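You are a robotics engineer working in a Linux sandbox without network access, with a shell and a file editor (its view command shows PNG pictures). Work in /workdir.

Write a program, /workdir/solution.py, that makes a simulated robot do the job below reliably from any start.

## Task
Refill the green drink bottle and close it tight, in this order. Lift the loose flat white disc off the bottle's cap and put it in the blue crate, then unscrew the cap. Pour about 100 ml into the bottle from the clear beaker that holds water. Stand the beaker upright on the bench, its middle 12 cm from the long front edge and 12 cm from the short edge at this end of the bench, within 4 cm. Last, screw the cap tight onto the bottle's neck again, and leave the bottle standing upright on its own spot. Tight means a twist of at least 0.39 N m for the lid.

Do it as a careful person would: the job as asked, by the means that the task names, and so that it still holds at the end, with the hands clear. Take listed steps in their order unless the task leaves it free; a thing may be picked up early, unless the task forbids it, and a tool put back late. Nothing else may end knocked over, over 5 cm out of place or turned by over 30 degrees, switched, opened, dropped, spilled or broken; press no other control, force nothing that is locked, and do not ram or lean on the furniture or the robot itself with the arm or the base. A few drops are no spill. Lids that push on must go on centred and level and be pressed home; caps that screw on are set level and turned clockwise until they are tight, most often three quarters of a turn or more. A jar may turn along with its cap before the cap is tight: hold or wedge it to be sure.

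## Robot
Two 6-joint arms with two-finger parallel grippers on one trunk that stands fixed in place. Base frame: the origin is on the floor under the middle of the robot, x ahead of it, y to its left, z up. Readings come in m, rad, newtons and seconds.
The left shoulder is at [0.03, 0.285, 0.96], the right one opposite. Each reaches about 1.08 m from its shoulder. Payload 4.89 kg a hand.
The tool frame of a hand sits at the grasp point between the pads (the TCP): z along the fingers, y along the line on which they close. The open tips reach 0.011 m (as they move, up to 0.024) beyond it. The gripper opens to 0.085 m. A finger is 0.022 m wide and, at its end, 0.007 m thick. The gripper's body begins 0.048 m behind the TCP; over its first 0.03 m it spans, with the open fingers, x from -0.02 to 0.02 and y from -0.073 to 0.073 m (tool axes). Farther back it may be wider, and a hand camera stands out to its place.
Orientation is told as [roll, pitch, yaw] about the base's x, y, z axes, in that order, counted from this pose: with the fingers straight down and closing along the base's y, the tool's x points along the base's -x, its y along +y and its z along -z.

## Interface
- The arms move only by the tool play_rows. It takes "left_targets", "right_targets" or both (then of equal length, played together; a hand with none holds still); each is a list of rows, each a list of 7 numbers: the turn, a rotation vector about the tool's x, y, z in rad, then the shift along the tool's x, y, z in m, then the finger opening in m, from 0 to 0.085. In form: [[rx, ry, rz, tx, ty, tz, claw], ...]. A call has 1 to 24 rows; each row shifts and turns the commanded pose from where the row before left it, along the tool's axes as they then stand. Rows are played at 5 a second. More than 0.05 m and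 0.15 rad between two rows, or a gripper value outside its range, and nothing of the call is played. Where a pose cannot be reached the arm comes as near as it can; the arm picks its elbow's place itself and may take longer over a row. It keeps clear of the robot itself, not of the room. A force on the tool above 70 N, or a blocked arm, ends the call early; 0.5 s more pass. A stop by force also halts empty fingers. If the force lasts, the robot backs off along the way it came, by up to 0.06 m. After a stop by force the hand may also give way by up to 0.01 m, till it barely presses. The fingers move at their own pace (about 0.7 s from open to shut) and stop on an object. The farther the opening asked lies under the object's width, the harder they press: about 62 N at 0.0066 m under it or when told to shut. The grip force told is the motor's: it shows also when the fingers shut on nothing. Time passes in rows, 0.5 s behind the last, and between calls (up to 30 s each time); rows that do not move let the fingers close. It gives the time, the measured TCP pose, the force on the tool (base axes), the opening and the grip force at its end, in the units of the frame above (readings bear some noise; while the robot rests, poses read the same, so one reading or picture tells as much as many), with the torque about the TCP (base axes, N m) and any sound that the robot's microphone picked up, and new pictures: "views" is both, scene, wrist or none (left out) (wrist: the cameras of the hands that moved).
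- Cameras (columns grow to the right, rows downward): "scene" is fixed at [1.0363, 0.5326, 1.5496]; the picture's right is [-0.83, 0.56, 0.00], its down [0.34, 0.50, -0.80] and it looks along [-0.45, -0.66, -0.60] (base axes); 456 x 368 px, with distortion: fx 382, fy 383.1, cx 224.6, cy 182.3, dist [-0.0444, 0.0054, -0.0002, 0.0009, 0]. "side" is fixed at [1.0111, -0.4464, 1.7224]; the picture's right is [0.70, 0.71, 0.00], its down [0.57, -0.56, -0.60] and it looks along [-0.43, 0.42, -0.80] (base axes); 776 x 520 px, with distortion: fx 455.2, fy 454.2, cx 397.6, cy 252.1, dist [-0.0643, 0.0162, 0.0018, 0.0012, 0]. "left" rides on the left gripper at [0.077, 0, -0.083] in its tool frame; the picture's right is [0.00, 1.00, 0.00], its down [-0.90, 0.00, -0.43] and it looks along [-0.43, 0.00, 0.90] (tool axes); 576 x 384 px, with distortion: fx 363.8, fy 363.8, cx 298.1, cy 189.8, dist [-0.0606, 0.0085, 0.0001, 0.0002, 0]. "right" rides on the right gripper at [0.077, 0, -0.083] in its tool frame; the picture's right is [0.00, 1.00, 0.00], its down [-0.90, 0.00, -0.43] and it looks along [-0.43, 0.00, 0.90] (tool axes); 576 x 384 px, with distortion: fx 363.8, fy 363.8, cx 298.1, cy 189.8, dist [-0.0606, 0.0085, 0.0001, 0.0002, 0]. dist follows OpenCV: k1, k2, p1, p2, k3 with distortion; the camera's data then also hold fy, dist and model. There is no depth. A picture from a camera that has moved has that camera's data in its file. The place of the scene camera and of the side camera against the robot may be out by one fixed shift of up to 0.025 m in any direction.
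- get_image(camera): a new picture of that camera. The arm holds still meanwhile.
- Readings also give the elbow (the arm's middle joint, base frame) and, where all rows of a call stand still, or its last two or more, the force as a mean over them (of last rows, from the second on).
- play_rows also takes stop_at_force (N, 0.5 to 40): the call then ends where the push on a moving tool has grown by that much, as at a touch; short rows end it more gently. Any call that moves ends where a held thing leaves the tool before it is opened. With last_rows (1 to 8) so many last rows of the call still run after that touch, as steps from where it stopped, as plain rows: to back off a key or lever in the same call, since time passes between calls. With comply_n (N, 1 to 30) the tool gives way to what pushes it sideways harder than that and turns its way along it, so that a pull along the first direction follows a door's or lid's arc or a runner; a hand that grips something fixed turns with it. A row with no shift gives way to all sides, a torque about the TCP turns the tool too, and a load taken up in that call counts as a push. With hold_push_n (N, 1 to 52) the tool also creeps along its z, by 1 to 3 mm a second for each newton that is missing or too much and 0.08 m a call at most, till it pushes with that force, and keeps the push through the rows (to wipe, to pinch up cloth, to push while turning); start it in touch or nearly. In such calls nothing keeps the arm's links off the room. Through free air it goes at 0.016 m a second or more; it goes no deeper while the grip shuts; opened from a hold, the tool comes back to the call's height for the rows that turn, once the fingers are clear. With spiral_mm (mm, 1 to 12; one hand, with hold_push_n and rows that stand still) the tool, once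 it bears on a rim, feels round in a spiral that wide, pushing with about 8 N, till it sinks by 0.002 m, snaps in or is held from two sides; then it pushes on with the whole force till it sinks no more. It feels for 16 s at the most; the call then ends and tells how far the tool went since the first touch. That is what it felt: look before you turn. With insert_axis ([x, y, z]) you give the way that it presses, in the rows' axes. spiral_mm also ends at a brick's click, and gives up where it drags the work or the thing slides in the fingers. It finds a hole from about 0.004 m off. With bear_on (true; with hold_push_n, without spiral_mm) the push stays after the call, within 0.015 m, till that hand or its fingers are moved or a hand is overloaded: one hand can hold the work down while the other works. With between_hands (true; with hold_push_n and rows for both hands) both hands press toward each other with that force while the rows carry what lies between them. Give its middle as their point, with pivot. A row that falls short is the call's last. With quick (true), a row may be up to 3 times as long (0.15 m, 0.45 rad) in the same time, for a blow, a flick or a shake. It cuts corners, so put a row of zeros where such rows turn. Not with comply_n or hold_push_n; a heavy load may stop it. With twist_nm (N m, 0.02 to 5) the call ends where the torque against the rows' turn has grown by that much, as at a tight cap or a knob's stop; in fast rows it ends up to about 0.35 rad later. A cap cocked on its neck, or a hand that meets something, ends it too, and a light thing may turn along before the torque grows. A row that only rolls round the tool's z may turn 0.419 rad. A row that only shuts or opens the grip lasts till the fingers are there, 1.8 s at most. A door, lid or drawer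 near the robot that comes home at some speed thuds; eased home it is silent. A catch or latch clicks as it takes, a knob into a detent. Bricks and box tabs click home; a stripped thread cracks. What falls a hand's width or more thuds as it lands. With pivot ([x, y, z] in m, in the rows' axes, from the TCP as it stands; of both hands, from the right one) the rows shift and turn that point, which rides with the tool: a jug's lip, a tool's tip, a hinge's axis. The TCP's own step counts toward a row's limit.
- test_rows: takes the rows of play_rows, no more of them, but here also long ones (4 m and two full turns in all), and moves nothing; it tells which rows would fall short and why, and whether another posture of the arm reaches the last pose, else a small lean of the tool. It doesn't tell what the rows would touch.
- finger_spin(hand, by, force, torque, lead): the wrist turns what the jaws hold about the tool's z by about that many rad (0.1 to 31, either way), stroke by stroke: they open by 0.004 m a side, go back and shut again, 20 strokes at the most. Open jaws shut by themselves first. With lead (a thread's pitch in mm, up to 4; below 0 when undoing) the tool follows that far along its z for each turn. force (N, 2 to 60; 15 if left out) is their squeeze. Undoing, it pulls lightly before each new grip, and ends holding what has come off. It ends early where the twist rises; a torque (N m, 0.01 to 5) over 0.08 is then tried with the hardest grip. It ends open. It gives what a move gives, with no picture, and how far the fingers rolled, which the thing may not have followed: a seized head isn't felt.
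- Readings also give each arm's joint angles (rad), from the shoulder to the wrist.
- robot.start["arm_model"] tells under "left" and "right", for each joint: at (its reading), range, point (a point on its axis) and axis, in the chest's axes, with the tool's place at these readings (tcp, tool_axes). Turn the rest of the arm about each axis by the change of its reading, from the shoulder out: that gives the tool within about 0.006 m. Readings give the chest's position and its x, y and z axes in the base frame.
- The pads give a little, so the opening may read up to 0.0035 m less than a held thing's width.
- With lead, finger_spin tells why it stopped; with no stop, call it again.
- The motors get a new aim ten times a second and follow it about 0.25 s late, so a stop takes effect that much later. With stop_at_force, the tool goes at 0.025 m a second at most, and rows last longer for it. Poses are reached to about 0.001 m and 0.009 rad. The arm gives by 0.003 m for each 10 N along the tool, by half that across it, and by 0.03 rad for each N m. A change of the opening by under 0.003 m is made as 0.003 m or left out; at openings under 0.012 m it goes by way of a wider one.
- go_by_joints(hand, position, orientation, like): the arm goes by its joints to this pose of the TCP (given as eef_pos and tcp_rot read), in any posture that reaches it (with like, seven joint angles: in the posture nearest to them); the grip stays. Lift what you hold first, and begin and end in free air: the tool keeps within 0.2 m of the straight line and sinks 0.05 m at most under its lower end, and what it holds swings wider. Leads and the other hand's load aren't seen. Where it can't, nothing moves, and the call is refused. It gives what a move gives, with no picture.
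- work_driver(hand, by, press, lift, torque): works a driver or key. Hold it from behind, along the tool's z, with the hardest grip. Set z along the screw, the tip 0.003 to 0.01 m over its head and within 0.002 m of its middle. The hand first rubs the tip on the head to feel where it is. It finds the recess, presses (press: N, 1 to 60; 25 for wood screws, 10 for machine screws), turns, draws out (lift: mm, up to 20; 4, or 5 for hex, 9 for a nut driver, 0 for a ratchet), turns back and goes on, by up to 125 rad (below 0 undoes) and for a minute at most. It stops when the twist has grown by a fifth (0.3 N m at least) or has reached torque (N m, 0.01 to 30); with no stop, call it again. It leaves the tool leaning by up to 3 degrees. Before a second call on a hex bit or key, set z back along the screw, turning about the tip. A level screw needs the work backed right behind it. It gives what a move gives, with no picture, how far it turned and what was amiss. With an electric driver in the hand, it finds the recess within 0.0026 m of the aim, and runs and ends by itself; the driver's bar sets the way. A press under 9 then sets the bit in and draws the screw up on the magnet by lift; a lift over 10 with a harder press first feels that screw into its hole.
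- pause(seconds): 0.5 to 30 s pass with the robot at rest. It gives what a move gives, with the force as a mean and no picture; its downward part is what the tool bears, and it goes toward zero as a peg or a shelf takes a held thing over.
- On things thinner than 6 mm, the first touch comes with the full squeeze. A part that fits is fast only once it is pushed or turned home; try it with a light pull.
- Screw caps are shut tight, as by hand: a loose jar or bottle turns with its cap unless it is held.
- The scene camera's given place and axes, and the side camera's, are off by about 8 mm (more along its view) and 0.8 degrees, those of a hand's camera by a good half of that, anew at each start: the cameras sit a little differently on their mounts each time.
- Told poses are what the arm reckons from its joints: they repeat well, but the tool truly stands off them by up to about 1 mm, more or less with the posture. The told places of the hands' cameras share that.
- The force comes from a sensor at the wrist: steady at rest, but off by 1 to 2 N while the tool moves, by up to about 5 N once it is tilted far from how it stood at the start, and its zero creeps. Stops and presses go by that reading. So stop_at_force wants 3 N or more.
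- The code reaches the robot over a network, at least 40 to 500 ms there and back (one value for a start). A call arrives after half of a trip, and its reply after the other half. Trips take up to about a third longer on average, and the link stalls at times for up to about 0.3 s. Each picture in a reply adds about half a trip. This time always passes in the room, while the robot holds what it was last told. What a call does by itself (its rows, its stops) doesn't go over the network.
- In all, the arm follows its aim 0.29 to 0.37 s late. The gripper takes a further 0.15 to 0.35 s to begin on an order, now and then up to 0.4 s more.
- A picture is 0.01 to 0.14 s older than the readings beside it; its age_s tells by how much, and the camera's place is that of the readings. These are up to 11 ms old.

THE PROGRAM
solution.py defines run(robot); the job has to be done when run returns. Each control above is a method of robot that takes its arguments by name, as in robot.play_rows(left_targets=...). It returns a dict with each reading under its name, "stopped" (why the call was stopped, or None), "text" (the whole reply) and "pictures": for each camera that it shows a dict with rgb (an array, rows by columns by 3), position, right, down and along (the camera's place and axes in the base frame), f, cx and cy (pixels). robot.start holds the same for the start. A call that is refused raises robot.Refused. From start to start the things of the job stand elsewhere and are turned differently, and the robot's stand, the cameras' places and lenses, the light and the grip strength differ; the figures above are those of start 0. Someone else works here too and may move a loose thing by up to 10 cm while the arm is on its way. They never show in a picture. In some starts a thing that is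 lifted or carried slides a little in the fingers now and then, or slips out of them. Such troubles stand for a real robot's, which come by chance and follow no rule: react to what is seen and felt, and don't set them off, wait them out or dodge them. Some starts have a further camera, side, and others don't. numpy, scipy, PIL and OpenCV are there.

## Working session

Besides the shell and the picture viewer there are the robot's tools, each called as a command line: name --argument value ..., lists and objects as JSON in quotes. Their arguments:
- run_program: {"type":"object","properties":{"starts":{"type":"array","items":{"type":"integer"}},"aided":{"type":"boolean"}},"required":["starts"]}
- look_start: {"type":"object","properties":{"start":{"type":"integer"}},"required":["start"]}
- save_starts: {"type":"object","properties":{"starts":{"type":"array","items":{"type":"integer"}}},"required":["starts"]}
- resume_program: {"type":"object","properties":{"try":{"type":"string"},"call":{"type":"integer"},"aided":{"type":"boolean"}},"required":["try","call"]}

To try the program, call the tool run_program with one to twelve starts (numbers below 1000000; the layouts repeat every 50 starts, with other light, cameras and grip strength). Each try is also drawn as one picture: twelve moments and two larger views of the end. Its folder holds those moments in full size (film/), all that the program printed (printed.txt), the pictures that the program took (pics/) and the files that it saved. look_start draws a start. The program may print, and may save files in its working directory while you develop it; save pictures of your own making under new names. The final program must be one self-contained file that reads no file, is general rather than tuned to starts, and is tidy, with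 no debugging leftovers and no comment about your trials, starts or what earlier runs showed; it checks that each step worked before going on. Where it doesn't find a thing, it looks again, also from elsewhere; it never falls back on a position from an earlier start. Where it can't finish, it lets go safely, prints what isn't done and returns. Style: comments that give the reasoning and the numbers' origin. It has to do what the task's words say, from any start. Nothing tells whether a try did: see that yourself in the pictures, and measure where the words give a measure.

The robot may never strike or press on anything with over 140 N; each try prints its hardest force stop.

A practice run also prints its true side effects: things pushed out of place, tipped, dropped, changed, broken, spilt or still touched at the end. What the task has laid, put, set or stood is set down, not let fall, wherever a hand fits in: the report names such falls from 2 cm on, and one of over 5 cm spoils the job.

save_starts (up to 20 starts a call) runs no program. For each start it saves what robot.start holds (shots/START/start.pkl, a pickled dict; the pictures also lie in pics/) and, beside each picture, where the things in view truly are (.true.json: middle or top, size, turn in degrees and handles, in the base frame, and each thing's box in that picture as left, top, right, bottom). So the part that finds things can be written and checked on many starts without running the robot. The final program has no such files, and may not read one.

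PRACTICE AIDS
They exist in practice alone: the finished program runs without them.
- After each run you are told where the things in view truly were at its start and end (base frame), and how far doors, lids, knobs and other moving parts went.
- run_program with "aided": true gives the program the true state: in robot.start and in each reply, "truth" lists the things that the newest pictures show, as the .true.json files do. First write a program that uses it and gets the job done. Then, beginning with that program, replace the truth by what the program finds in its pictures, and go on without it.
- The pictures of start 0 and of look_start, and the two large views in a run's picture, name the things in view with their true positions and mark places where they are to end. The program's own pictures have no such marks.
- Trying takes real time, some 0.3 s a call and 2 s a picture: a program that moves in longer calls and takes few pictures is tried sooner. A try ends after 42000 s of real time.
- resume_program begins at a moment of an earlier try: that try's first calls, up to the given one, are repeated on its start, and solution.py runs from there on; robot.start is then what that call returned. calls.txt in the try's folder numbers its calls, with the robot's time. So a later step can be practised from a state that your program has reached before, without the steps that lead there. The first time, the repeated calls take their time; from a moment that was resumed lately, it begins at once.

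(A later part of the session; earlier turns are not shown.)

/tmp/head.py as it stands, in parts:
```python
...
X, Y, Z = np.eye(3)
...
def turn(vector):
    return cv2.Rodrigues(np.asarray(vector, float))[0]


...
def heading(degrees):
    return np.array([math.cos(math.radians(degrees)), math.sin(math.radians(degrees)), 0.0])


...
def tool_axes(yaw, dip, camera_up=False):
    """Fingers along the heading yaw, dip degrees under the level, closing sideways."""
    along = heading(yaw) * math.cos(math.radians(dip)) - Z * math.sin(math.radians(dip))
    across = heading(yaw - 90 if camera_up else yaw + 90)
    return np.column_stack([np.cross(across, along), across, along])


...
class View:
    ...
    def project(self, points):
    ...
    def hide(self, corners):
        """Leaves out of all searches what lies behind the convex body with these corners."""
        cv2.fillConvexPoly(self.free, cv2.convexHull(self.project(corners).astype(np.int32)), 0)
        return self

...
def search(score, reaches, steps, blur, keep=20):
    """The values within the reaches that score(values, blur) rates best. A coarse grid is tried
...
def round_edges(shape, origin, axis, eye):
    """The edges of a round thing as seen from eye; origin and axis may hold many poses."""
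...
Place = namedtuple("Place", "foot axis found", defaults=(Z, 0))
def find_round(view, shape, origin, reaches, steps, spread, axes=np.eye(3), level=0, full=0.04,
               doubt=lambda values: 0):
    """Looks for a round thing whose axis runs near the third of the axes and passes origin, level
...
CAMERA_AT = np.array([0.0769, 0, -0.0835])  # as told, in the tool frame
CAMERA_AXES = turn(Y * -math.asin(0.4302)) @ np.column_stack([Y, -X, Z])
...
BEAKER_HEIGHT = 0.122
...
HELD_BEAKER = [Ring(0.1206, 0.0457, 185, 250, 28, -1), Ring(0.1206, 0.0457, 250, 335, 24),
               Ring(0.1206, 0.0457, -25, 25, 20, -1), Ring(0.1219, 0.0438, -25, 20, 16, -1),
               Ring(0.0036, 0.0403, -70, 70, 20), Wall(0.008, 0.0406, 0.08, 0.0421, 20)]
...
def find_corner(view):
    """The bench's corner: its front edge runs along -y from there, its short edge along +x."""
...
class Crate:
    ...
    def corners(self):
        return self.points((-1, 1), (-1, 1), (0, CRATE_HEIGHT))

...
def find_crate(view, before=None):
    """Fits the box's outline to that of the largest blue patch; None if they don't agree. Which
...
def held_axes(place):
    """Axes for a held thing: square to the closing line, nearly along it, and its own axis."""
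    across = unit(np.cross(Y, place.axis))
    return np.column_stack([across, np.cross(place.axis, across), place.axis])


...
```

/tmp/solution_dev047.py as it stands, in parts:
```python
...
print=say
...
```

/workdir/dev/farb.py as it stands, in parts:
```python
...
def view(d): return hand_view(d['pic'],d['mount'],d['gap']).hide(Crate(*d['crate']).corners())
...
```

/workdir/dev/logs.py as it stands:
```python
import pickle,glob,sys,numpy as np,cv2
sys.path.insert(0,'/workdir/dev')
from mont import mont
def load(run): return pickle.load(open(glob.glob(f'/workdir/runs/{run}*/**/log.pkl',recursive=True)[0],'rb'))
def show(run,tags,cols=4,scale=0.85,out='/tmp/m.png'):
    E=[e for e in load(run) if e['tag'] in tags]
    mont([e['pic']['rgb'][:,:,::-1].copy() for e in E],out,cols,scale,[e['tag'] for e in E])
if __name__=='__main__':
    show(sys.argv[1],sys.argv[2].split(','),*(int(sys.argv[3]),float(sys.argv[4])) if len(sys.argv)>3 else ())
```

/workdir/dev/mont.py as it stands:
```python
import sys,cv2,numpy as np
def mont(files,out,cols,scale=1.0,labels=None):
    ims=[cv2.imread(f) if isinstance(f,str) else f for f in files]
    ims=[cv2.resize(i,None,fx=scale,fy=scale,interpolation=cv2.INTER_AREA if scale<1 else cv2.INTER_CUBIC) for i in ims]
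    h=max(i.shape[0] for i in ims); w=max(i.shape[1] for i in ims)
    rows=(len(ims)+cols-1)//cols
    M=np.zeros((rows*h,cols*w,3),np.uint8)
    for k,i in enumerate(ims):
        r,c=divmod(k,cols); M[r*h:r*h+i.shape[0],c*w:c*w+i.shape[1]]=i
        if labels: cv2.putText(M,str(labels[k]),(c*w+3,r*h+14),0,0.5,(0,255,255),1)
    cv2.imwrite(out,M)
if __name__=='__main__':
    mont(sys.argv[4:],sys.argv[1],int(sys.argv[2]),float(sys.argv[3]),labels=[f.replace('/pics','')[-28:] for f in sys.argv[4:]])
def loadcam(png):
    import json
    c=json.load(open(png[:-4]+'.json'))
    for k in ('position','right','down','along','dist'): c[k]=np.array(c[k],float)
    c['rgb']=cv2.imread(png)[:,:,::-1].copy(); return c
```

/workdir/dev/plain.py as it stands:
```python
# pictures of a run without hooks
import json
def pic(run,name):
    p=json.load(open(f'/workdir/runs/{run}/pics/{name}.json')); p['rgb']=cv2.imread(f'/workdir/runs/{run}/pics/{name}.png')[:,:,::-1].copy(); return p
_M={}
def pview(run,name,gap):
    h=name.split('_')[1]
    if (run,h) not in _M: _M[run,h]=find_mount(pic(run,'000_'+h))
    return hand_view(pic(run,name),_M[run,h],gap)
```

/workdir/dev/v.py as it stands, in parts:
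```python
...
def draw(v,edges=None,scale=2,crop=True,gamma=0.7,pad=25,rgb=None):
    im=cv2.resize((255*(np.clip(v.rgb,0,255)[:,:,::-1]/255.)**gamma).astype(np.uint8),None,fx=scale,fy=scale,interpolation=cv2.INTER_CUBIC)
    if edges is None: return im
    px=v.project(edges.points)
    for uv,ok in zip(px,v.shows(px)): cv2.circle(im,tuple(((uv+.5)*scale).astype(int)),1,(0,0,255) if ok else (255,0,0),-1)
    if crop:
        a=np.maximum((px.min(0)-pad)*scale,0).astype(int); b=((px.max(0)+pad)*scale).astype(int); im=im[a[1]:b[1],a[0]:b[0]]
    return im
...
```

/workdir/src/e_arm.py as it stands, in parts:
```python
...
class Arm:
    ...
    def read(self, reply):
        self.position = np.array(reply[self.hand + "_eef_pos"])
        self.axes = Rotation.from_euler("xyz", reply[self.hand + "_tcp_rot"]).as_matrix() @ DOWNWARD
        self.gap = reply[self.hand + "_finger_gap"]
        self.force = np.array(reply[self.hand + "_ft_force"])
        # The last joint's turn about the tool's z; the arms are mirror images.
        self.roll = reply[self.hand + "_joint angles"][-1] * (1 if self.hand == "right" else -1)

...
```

View /tmp/a.png

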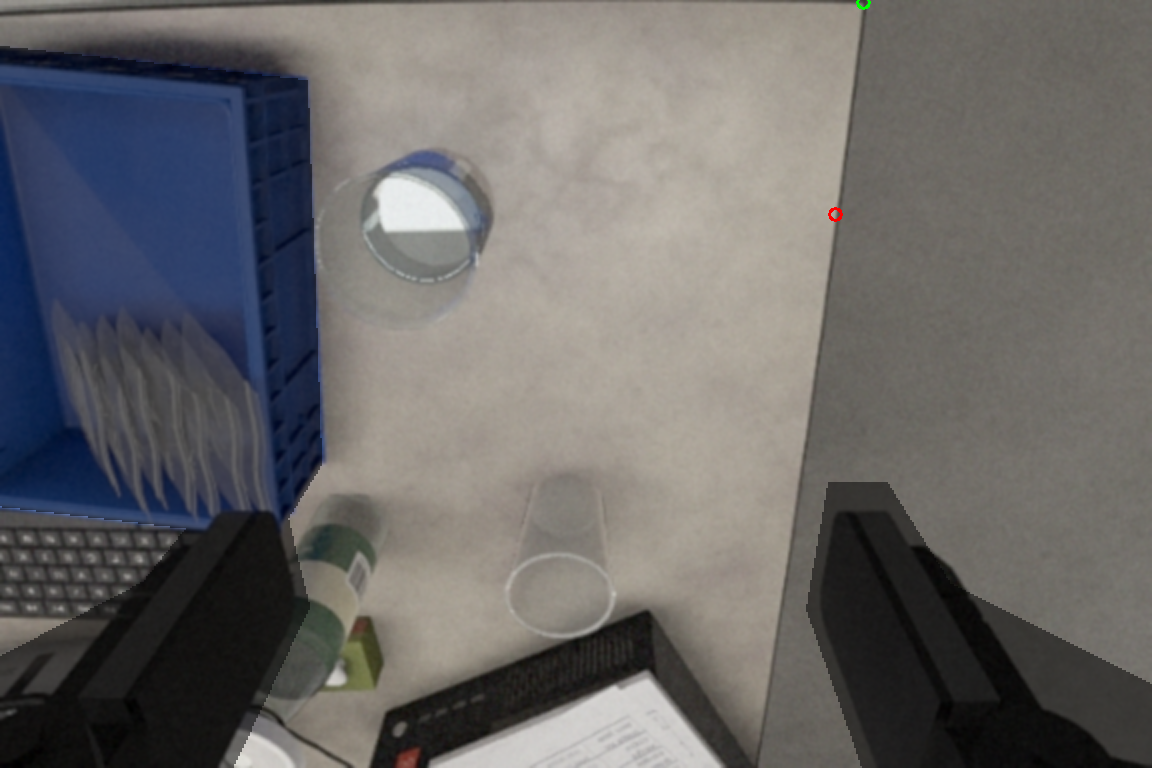

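View /tmp/b.png

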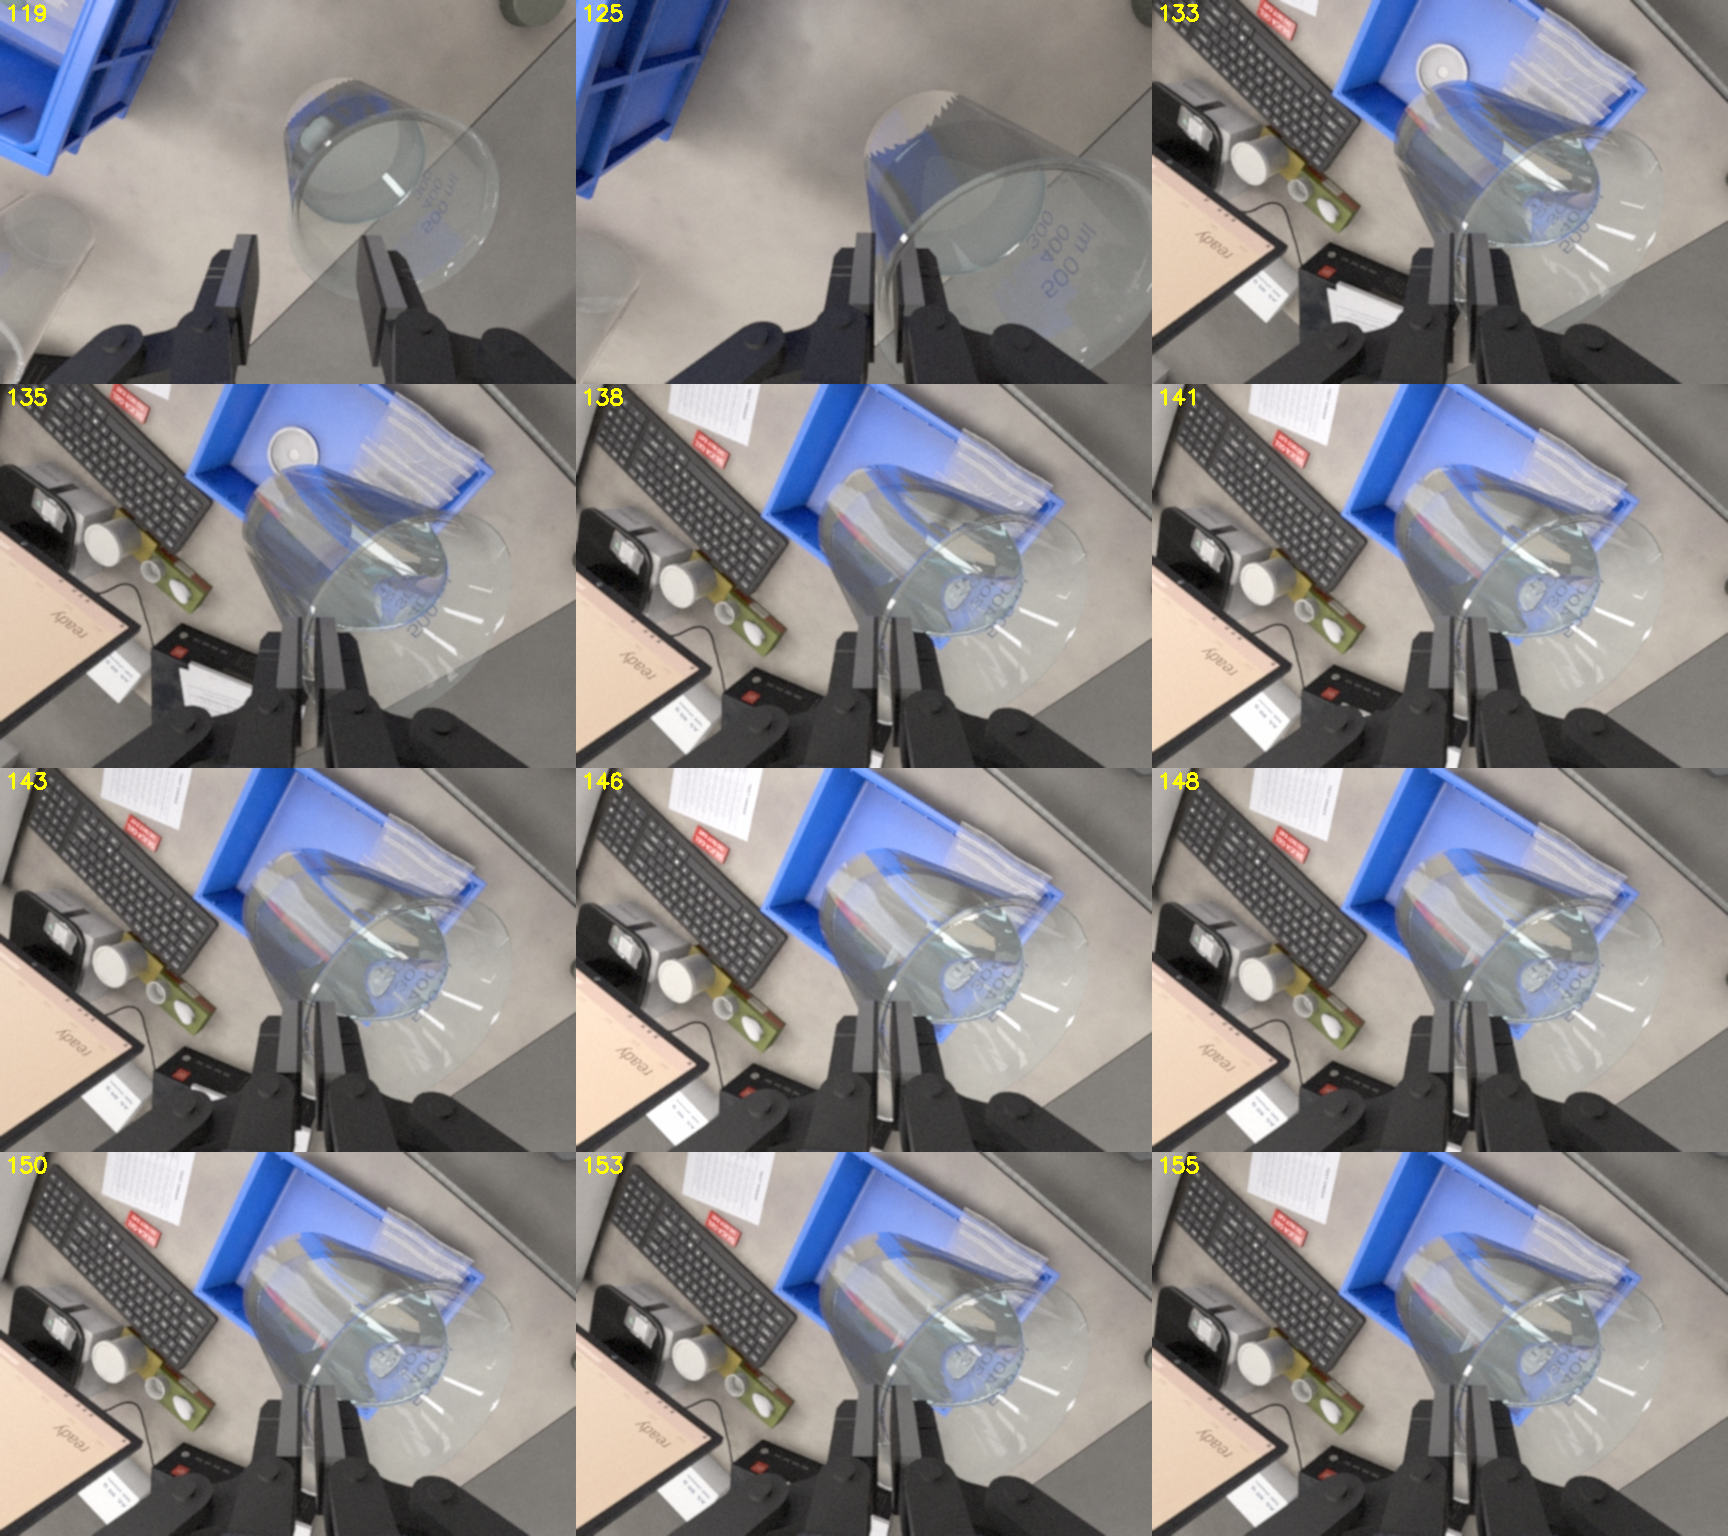

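```bash
cd /workdir; cat > /tmp/a.py <<'E'
exec(open('/workdir/dev/v.py').read()); exec(open('/workdir/dev/plain.py').read())
def pinch_axes(side): return turn(np.cross(Z, heading(side)) * math.radians(6)) @ tool_axes(side + 90, 90)
A=pinch_axes(0); EXPECT=Place(-(0.0412*X+(BEAKER_HEIGHT-0.006)*Z)@A,Z@A)
def wide(view, shape, expected, level):
    spread = [0.01, 0.0015, 0.01, 0.15, 0.02]
    return find_round(view.in_tool, shape, expected.foot + level * expected.axis,
                      [0.014, 0.002, 0.03, 0.27, 0.06], [0.002, 0.002, 0.002, 0.03, 0.02], spread,
                      held_axes(expected), level,
                      doubt=lambda values: 0.03 * np.linalg.norm(values / spread, axis=-1))
r='060_start521'; ims=[]; H=held_axes(EXPECT)
cur=EXPECT
for n in ['125','133','135','138','146','161','170','176','185','198']:
    v=pview(r,n+'_left',.006)
    for f in (find_held,wide):
        t=time.time(); h=f(v,HELD_BEAKER,EXPECT,0.11)
        print(n,f.__name__,round(h.found,2),(h.foot+0.11*h.axis-EXPECT.foot-0.11*EXPECT.axis)@H*1000,np.degrees(h.axis@H)[:2],round(time.time()-t,1))
    ims.append(draw(v.in_tool,round_edges(HELD_BEAKER,h.foot,h.axis,v.in_tool.position),scale=1,crop=False))
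cv2.imwrite('/tmp/b.png',np.vstack([np.hstack(ims[k:k+3]) for k in range(0,9,3)]))
E
python3 /tmp/a.py; grep -h "held.* beaker" runs/*/log.txt | python3 -c "
import sys,re
for l in sys.stdin:
    m=re.search(r'beaker (\S+) moved \[(.*?)\] \[(.*?)\]',l)
    if m:
        a=[float(x) for x in m[2].split()]; b=[float(x) for x in m[3].split()]
        if max(map(abs,a))>3 or max(map(abs,b))>3: print(l.strip()[:170])
"
```

```text
125 find_held 0.86 [-1.21  0.08  1.28] [-0.09 -0.2 ] 0.6
125 wide 0.86 [-1.21  0.08  1.28] [-0.09 -0.2 ] 9.4
133 find_held 0.4 [-6.71  0.15 -2.13] [-7.93  0.35] 0.5
133 wide 0.4 [-6.71  0.15 -2.13] [-7.93  0.35] 9.4
135 find_held 0.45 [-7.1  -0.13 -0.82] [-7.98  0.01] 0.6
135 wide 0.44 [-5.95  0.63 -4.53] [-7.62  0.53] 9.3
138 find_held 0.43 [-5.95  0.65 -2.89] [-7.98 -0.89] 0.6
138 wide 0.37 [-15.15   2.74 -13.06] [ 7.64 -0.84] 7.7
146 find_held 0.38 [-5.12  0.98 -5.51] [-7.53 -0.26] 0.5
146 wide 0.4 [-10.09  -1.27   8.31] [-10.55  -1.23] 7.5
161 find_held 0.41 [-5.73  0.4  -3.44] [-8.85  0.71] 0.4
161 wide 0.4 [ -9.01   0.67 -14.69] [7.92 0.82] 7.8
170 find_held 0.39 [-6.38  0.28 -2.24] [-8.21 -0.59] 0.5
170 wide 0.39 [-6.38  0.28 -2.24] [-8.21 -0.59] 9.0
176 find_held 0.35 [-7.88 -0.16  0.1 ] [-8.26  0.16] 0.5
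176 wide 0.35 [-7.88 -0.16  0.1 ] [-8.26  0.16] 9.3
185 find_held 0.44 [-7.    0.58 -2.83] [-6.89 -0.61] 0.5
185 wide 0.44 [-7.    0.58 -2.83] [-6.89 -0.61] 8.9
198 find_held 0.42 [-7.11  0.64 -3.02] [-7.04 -0.22] 0.5
198 wide 0.42 [-7.11  0.64 -3.02] [-7.04 -0.22] 9.6
220.1    held pour/pour_once beaker 0.76 moved [ 1.9  0.3 -4. ] [1.  0.1 0. ] err [0.2 0.4 0.1] tilt 25.4 26
261.8    held pour/hold_over_goal beaker 0.72 moved [-1.9 -0.4  4. ] [-1.1 -0.1 -0. ] err [ 1.2  0.8 -3.5] tilt 1.0 0
180.5    held pour/pour_once beaker 0.83 moved [-0.6  0.1  3.6] [-0.4  0.8  0.1] err [-0.6 -0.5  0.1] tilt 26.1 26
230.6    held pour/hold_over_goal beaker 0.81 moved [-0.  -0.9  7.1] [-1.6  0.9  0.1] err [-0.  -0.1  0.2] tilt 2.1 2
252.7    held pour/hold_over_goal beaker 0.84 moved [ 0.2  0.1 -6.2] [-0.2 -1.1 -0.1] err [ 0.3 -0.2  0.3] tilt 1.3 1
193.9    held pour/pour_once beaker 0.8 moved [ 0.2 -1.1  7.8] [-0.9  1.7  0.2] err [ 0.6  0.5 -0.4] tilt 26.9 27
207.9    held pour/pour_once/stroke beaker 0.81 moved [-0.   0.1 -5.1] [ 0.7 -0.8 -0.1] err [-0.1 -0.2  0.7] tilt 48.9 49
260.9    held pour/hold_over_goal beaker 0.78 moved [-0.5 -0.2  4.6] [1.1 0.8 0.1] err [-0.  -0.6  0.1] tilt 1.3 1
324.6    held pour/hold_over_goal beaker 0.81 moved [ 0.6 -0.2 -0.9] [-3.5 -0.3  0.1] err [-0.1 -0.6  0.4] tilt 3.5 4
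232.4    held pour/hold_over_goal beaker 0.8 moved [ 0.   0.1 -4.5] [ 0.1 -0.7 -0.1] err [-0.3 -0.6 -0.6] tilt 0.9 1
409.0    held pour/pour_once beaker 0.81 moved [-0.2  0.  -4.7] [ 0.6 -0.9 -0.1] err [0.  0.1 0.1] tilt 24.3 25
305.1    held pour/pour_once/stroke beaker 0.8 moved [-0.2  0.2 -7.5] [ 0.6 -1.1 -0.1]
530.4    held pour/hold_over_goal beaker 0.86 moved [-0.2  0.2 -7.5] [-0.6 -1.2 -0.1] err [0.1 0.  0.3] tilt 1.3 1
254.2    held pour/hold_over_goal beaker 0.81 moved [ 0.6 -0.2 -2.3] [-3.9 -0.7  0.1] err [-0.2 -0.2  0.1] tilt 3.8 4
```

```bash
cd /workdir; cat > /tmp/c.py <<'E'
exec(open('/workdir/dev/v.py').read()); exec(open('/workdir/dev/plain.py').read())
_f=fit; F=[0]
def fit(*a,**k):
    x=_f(*a,**k); F[0]=x[1]; return x
for d in sorted(glob.glob('/workdir/runs/0[3-6]*')):
    r=os.path.basename(d)
    if int(r[:3])<34 or 47<int(r[:3])<60: continue
    try:
        R=sorted(os.path.basename(f)[:-4] for f in glob.glob(f'{d}/pics/*_right.png'))[1]; Ls=sorted(os.path.basename(f)[:-4] for f in glob.glob(f'{d}/pics/*_left.png'))[1]
        cr=find_crate(pview(r,R,.085)); v=pview(r,Ls,.085).hide(cr.corners()); c=find_corner(v)
        print(r,None if c is None else (c*1000).round()[:2],round(F[0],2),None if c is None else v.project(c).round(),flush=True)
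    except Exception as e: print(r,'err',e)
E
timeout 560 python3 /tmp/c.py > /tmp/c.txt; sort -k1,1 /tmp/c.txt | awk '{printf "%s | ", $0} NR%3==0{print ""}'
```

```text
034_start140 [558. 315.] 1.0 [426.  82.] | 034_start142 [506. 314.] 1.0 [427.  46.] | 034_start145 None 0.85 None | 
034_start146 [557. 318.] 1.0 [422.  84.] | 034_start147 [558. 317.] 1.0 [427.  85.] | 034_start148 [509. 265.] 1.0 [395.  51.] | 
034_start149 [509. 268.] 1.0 [390.  54.] | 035_start147 [559. 318.] 1.0 [427.  86.] | 035_start208 [558. 316.] 1.0 [427.  87.] | 
035_start222 [555. 366.] 0.95 [459.  86.] | 035_start235 [508. 265.] 1.0 [385.  50.] | 035_start236 [508. 317.] 1.0 [430.  46.] | 
035_start239 [506. 266.] 0.94 [384.  52.] | 035_start241 [507. 316.] 1.0 [430.  40.] | 035_start244 [509. 268.] 1.0 [395.  41.] | 
036_start40 [559. 316.] 1.0 [426.  83.] | 036_start42 [506. 316.] 1.0 [435.  42.] | 036_start45 None 0.98 None | 
036_start46 [557. 316.] 1.0 [421.  84.] | 037_start300 [557. 267.] 1.0 [386.  84.] | 037_start301 [510. 365.] 1.0 [466.  52.] | 
037_start304 [558. 314.] 1.0 [427.  87.] | 037_start307 [506. 317.] 1.0 [428.  46.] | 037_start310 [508. 317.] 1.0 [431.  45.] | 
037_start313 [510. 317.] 1.0 [429.  43.] | 037_start316 None 0.89 None | 037_start319 [507. 317.] 1.0 [428.  45.] | 
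037_start323 None 1.0 None | 037_start326 [508. 317.] 1.0 [426.  44.] | 037_start330 [507. 317.] 1.0 [428.  56.] | 
037_start334 [509. 366.] 1.0 [466.  42.] | 038_start304 [558. 314.] 1.0 [427.  87.] | 038_start402 None 0.86 None | 
038_start403 [507. 316.] 1.0 [430.  48.] | 038_start405 [505. 315.] 1.0 [427.  41.] | 038_start406 None 0.15 None | 
038_start409 [507. 268.] 1.0 [392.  47.] | 038_start411 [508. 315.] 0.91 [434.  42.] | 038_start412 [508. 367.] 1.0 [464.  46.] | 
038_start414 None 0.95 None | 038_start415 [556. 366.] 0.99 [458.  85.] | 038_start417 [509. 366.] 1.0 [464.  51.] | 
038_start418 [507. 316.] 1.0 [432.  47.] | 039_start6 err list index out of range | 040_start20 [556. 366.] 0.9 [453.  84.] | 
040_start21 [558. 268.] 1.0 [389.  84.] | 040_start24 None 1.0 None | 040_start25 None 0.9 None | 
040_start27 [507. 266.] 1.0 [390.  43.] | 040_start6 None 0.8 None | 041_start28 [507. 265.] 1.0 [395.  45.] | 
041_start29 None 1.0 None | 041_start31 [560. 267.] 1.0 [390.  86.] | 041_start32 [509. 266.] 1.0 [391.  45.] | 
041_start33 None 1.0 None | 041_start37 [558. 316.] 1.0 [428.  85.] | 042_start38 [506. 366.] 1.0 [461.  52.] | 
042_start43 None 1.0 None | 043_start38 [506. 366.] 1.0 [460.  52.] | 043_start43 None 1.0 None | 
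044_start38 [506. 366.] 1.0 [460.  52.] | 044_start43 None 1.0 None | 045_start20 [556. 366.] 0.92 [453.  84.] | 
045_start21 [558. 268.] 1.0 [389.  85.] | 045_start24 None 1.0 None | 045_start43 None 1.0 None | 
046_start25 None 0.9 None | 046_start27 [507. 267.] 1.0 [389.  43.] | 046_start28 [507. 265.] 1.0 [395.  45.] | 
046_start43 None 1.0 None | 047_start27 [507. 267.] 1.0 [389.  43.] | 047_start29 None 1.0 None | 
047_start31 [559. 267.] 1.0 [390.  86.] | 047_start32 [509. 266.] 1.0 [391.  45.] | 060_start520 [558. 366.] 0.88 [454.  87.] | 
060_start521 [559. 266.] 1.0 [394.  85.] | 060_start524 None 1.0 None | 060_start525 None 0.91 None | 
060_start527 [509. 267.] 1.0 [392.  52.] | 060_start528 [508. 267.] 1.0 [391.  48.] | 060_start529 None 1.0 None | 
060_start531 [559. 267.] 1.0 [387.  88.] | 060_start532 [507. 267.] 1.0 [392.  47.] | 060_start533 [594. 316.] 0.56 [418. 107.] | 
060_start537 [558. 317.] 1.0 [428.  83.] | 060_start538 [507. 366.] 1.0 [469.  49.] | 
```

View /tmp/b.png

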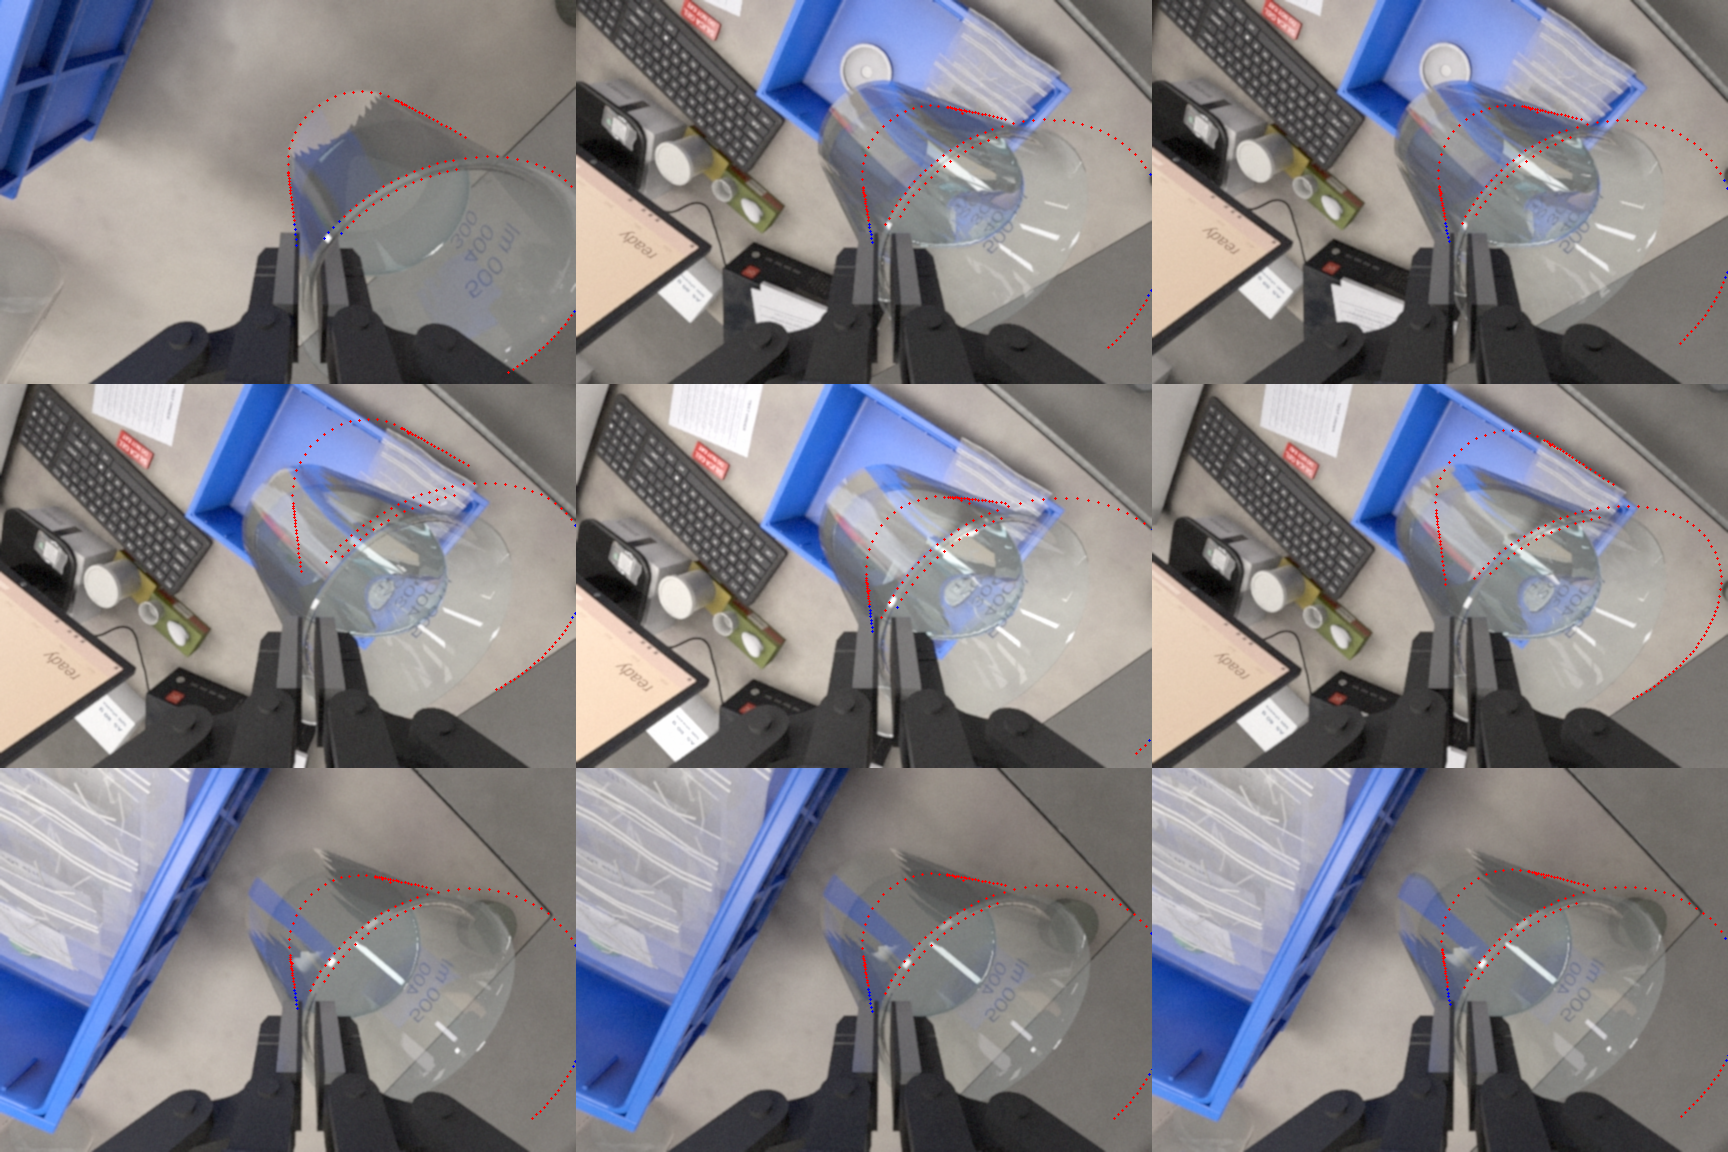

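```bash
cd /workdir; cp solution.py dev/solution_060.py; sed -n 96,125p runs/060_start521/calls.txt | tr '\n' ';'; cat > solution.py <<'E'
import pickle
def run(robot):
    r=robot.get_image(camera='left'); p=robot.pause(seconds=0.5)
    t=r['truth']; t=t['things'] if isinstance(t,dict) else t
    print([x for x in t if x['name']=='beaker'])
    print({k:p[k] for k in p if k.startswith('left')})
E
grep -h "held.* beaker" runs/0[34]*/log.txt | awk '{for(i=1;i<=NF;i++) if($i=="beaker") print $(i+1)}' | sort -n | awk '{a[NR]=$1} END{print NR; for(i=1;i<=12;i++) printf a[i]" "; print a[int(NR/2)]}'
```

```text
96 168.3 s play_rows;97 169.8 s play_rows;98 171.5 s play_rows;99 171.6 s get_image;100 172.2 s test_rows;101 175.4 s play_rows;102 175.4 s test_rows;103 176.4 s play_rows;104 179.3 s play_rows;105 182.0 s play_rows;106 182.1 s get_image;107 183.9 s play_rows;108 184.0 s get_image;109 186.2 s play_rows;110 187.2 s play_rows;111 187.2 s get_image;112 189.1 s play_rows;113 189.1 s get_image;114 191.1 s play_rows;115 191.1 s get_image;116 193.1 s play_rows;117 194.1 s play_rows;118 194.1 s get_image;119 196.1 s play_rows;120 196.2 s get_image;121 198.2 s play_rows;122 198.2 s get_image;123 200.2 s play_rows;124 200.3 s get_image;125 202.3 s play_rows;146
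0.69 0.71 0.72 0.73 0.73 0.73 0.73 0.73 0.73 0.73 0.74 0.75 0.82
```

resume_program --try "060_start521" --call 111 --aided true

```text
start 521: the program ran to its end; ended at 188 s after 2 calls; force stops 0; side effects: water jug tipped; drink was pushed out of place; drink is still touched; water jug is still touched; picture: runs/061_start521/film.png
truly, at the start (base frame, m): plastic lid middle [0.96, -0.114, 1.014], turned -90.0 degrees; sample crate middle [0.74, -0.092, 0.83], turned 8.0 degrees; drink bottle middle [0.96, -0.114, 0.892], turned -35.0 degrees; beaker middle [0.749, 0.194, 0.841], turned -159.0 degrees; lab bench middle [1.027, -1.615, 0.39], turned -90.0 degrees
truly, at the end (base frame, m): plastic lid middle [0.775, -0.146, 0.789], turned -109.0 degrees; sample crate middle [0.74, -0.092, 0.83], turned 8.0 degrees; drink bottle middle [0.544, -0.217, 1.049], turned -38.0 degrees; beaker middle [0.679, -0.026, 1.12], turned -164.0 degrees; lab bench middle [1.027, -1.615, 0.39], turned -90.0 degrees; sample bag middle [0.664, -0.027, 0.845], turned 98.0 degrees; sample bag middle [0.677, -0.019, 0.848], turned 98.0 degrees; sample bag middle [0.714, -0.02, 0.845], turned 98.0 degrees; sample bag middle [0.699, -0.01, 0.841], turned 98.0 degrees; sample bag middle [0.747, -0.003, 0.842], turned 98.0 degrees; sample bag middle [0.736, -0.011, 0.837], turned 98.0 degrees; sample bag middle [0.771, -0.012, 0.836], turned 98.0 degrees; sample bag middle [0.638, -0.492, 0.783], turned 2.0 degrees; sample bag middle [0.711, -0.495, 0.783], turned 2.0 degrees
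[{'name': 'beaker', 'centre': [0.679, -0.026, 1.12], 'size': [0.092, 0.09, 0.122], 'yaw': -164.0, 'tilt': 40, 'foot_top_z': [1.039, 1.201]}]
{'left_eef_pos': [0.6831, -0.0113, 1.2059], 'left_tcp_rot': [-0.337, 0.128, 0.639], 'left_ft_force': [-0.9, 0.7, -3.8], 'left_mean force': [-0.81, 0.74, -3.75], 'left_moment': [-0.03, -0.19, 0.04], 'left_finger_gap': 0.0049, 'left_grasp_force': 58.9, 'left_joint angles': [0.335, 0.483, 0.0, 0.897, 1.597, 1.281, 1.026], 'left_elbow': [0.2439, 0.3492, 1.3361]}
```

```bash
cd /workdir; cat > /tmp/a.py <<'E'
exec(open('/workdir/dev/v.py').read()); exec(open('/workdir/dev/plain.py').read())
def pinch_axes(side): return turn(np.cross(Z, heading(side)) * math.radians(6)) @ tool_axes(side + 90, 90)
A=pinch_axes(0); EXPECT=Place(-(0.0412*X+(BEAKER_HEIGHT-0.006)*Z)@A,Z@A)
print(EXPECT, held_axes(EXPECT))
def wide(view, shape, expected, level):
    spread = [0.01, 0.004, 0.03, 0.15, 0.3]
    return find_round(view.in_tool, shape, expected.foot + level * expected.axis,
                      [0.012, 0.003, 0.033, 0.2, 0.35], [0.003, 0.003, 0.003, 0.05, 0.05], spread,
                      held_axes(expected), level,
                      doubt=lambda values: 0.06 * np.linalg.norm(values / spread, axis=-1))
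r='060_start521'; ims=[]; H=held_axes(EXPECT)
for n in ['125','133','135','138','146','161','170','176','185','198']:
    v=pview(r,n+'_left',.006)
    for f in (wide,):
        t=time.time(); h=f(v,HELD_BEAKER,EXPECT,0.11)
        j=pic(r,n+'_left'); R=np.column_stack([j['right'],j['down'],j['along']])@CAMERA_AXES.T; p=np.array(j['position'])-R@CAMERA_AT
        print(n,f.__name__,round(h.found,2),(h.foot+0.11*h.axis-EXPECT.foot-0.11*EXPECT.axis)@H*1000,np.degrees(h.axis@H)[:2],round(time.time()-t,1),(p+R@(h.foot+0.061*h.axis))*1000,np.degrees(np.arccos((R@h.axis)[2])))
    ims.append(draw(v.in_tool,round_edges(HELD_BEAKER,h.foot,h.axis,v.in_tool.position),scale=1,crop=False))
cv2.imwrite('/tmp/b.png',np.vstack([np.hstack(ims[k:k+3]) for k in range(0,9,3)]))
E
python3 /tmp/a.py
```

```text
Place(foot=array([0.  , 0.03, 0.12]), axis=array([-0.  ,  0.1 , -0.99]), found=0) [[-1.    0.   -0.  ]
 [ 0.    0.99  0.1 ]
 [ 0.    0.1  -0.99]]
125 wide 0.86 [-1.22  0.08  1.29] [-0.09 -0.19] 5.1 [749.82 194.33 841.17] 0.16746543623108398
133 wide 0.71 [ -0.75  -1.12 -29.4 ] [ 1.17 14.14] 4.8 [ 684.08  -24.17 1118.04] 39.324261993772346
135 wide 0.71 [ -0.76  -1.14 -29.1 ] [ 1.14 13.96] 4.7 [ 684.27  -24.27 1128.39] 39.133204298237885
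138 wide 0.27 [-11.23  -1.07  14.65] [11.79 12.9 ] 5.1 [ 656.14  -19.44 1162.31] 42.88803786193846
146 wide 0.31 [-13.38   0.86  13.91] [ 9.54 14.62] 4.5 [ 656.32  -20.09 1159.49] 44.170832181368006
161 wide 0.32 [-14.26  -0.81  20.21] [ 7.7  11.71] 4.3 [ 653.69  -17.38 1194.02] 40.775018850614245
170 wide 0.74 [ -0.53  -1.09 -28.42] [ 1.07 12.75] 4.6 [672.99 132.82 856.04] 16.72627040463519
176 wide 0.75 [ -0.56  -1.18 -28.57] [ 1.1  13.01] 4.8 [675.26 131.17 854.41] 16.775432532514742
185 wide 0.78 [ -0.52  -1.22 -28.76] [ 1.07 13.18] 4.5 [674.62 131.11 862.67] 16.89350348211898
198 wide 0.74 [ -0.57  -1.26 -28.9 ] [ 1.07 13.41] 4.2 [674.96 131.19 861.94] 16.96697397692342
```

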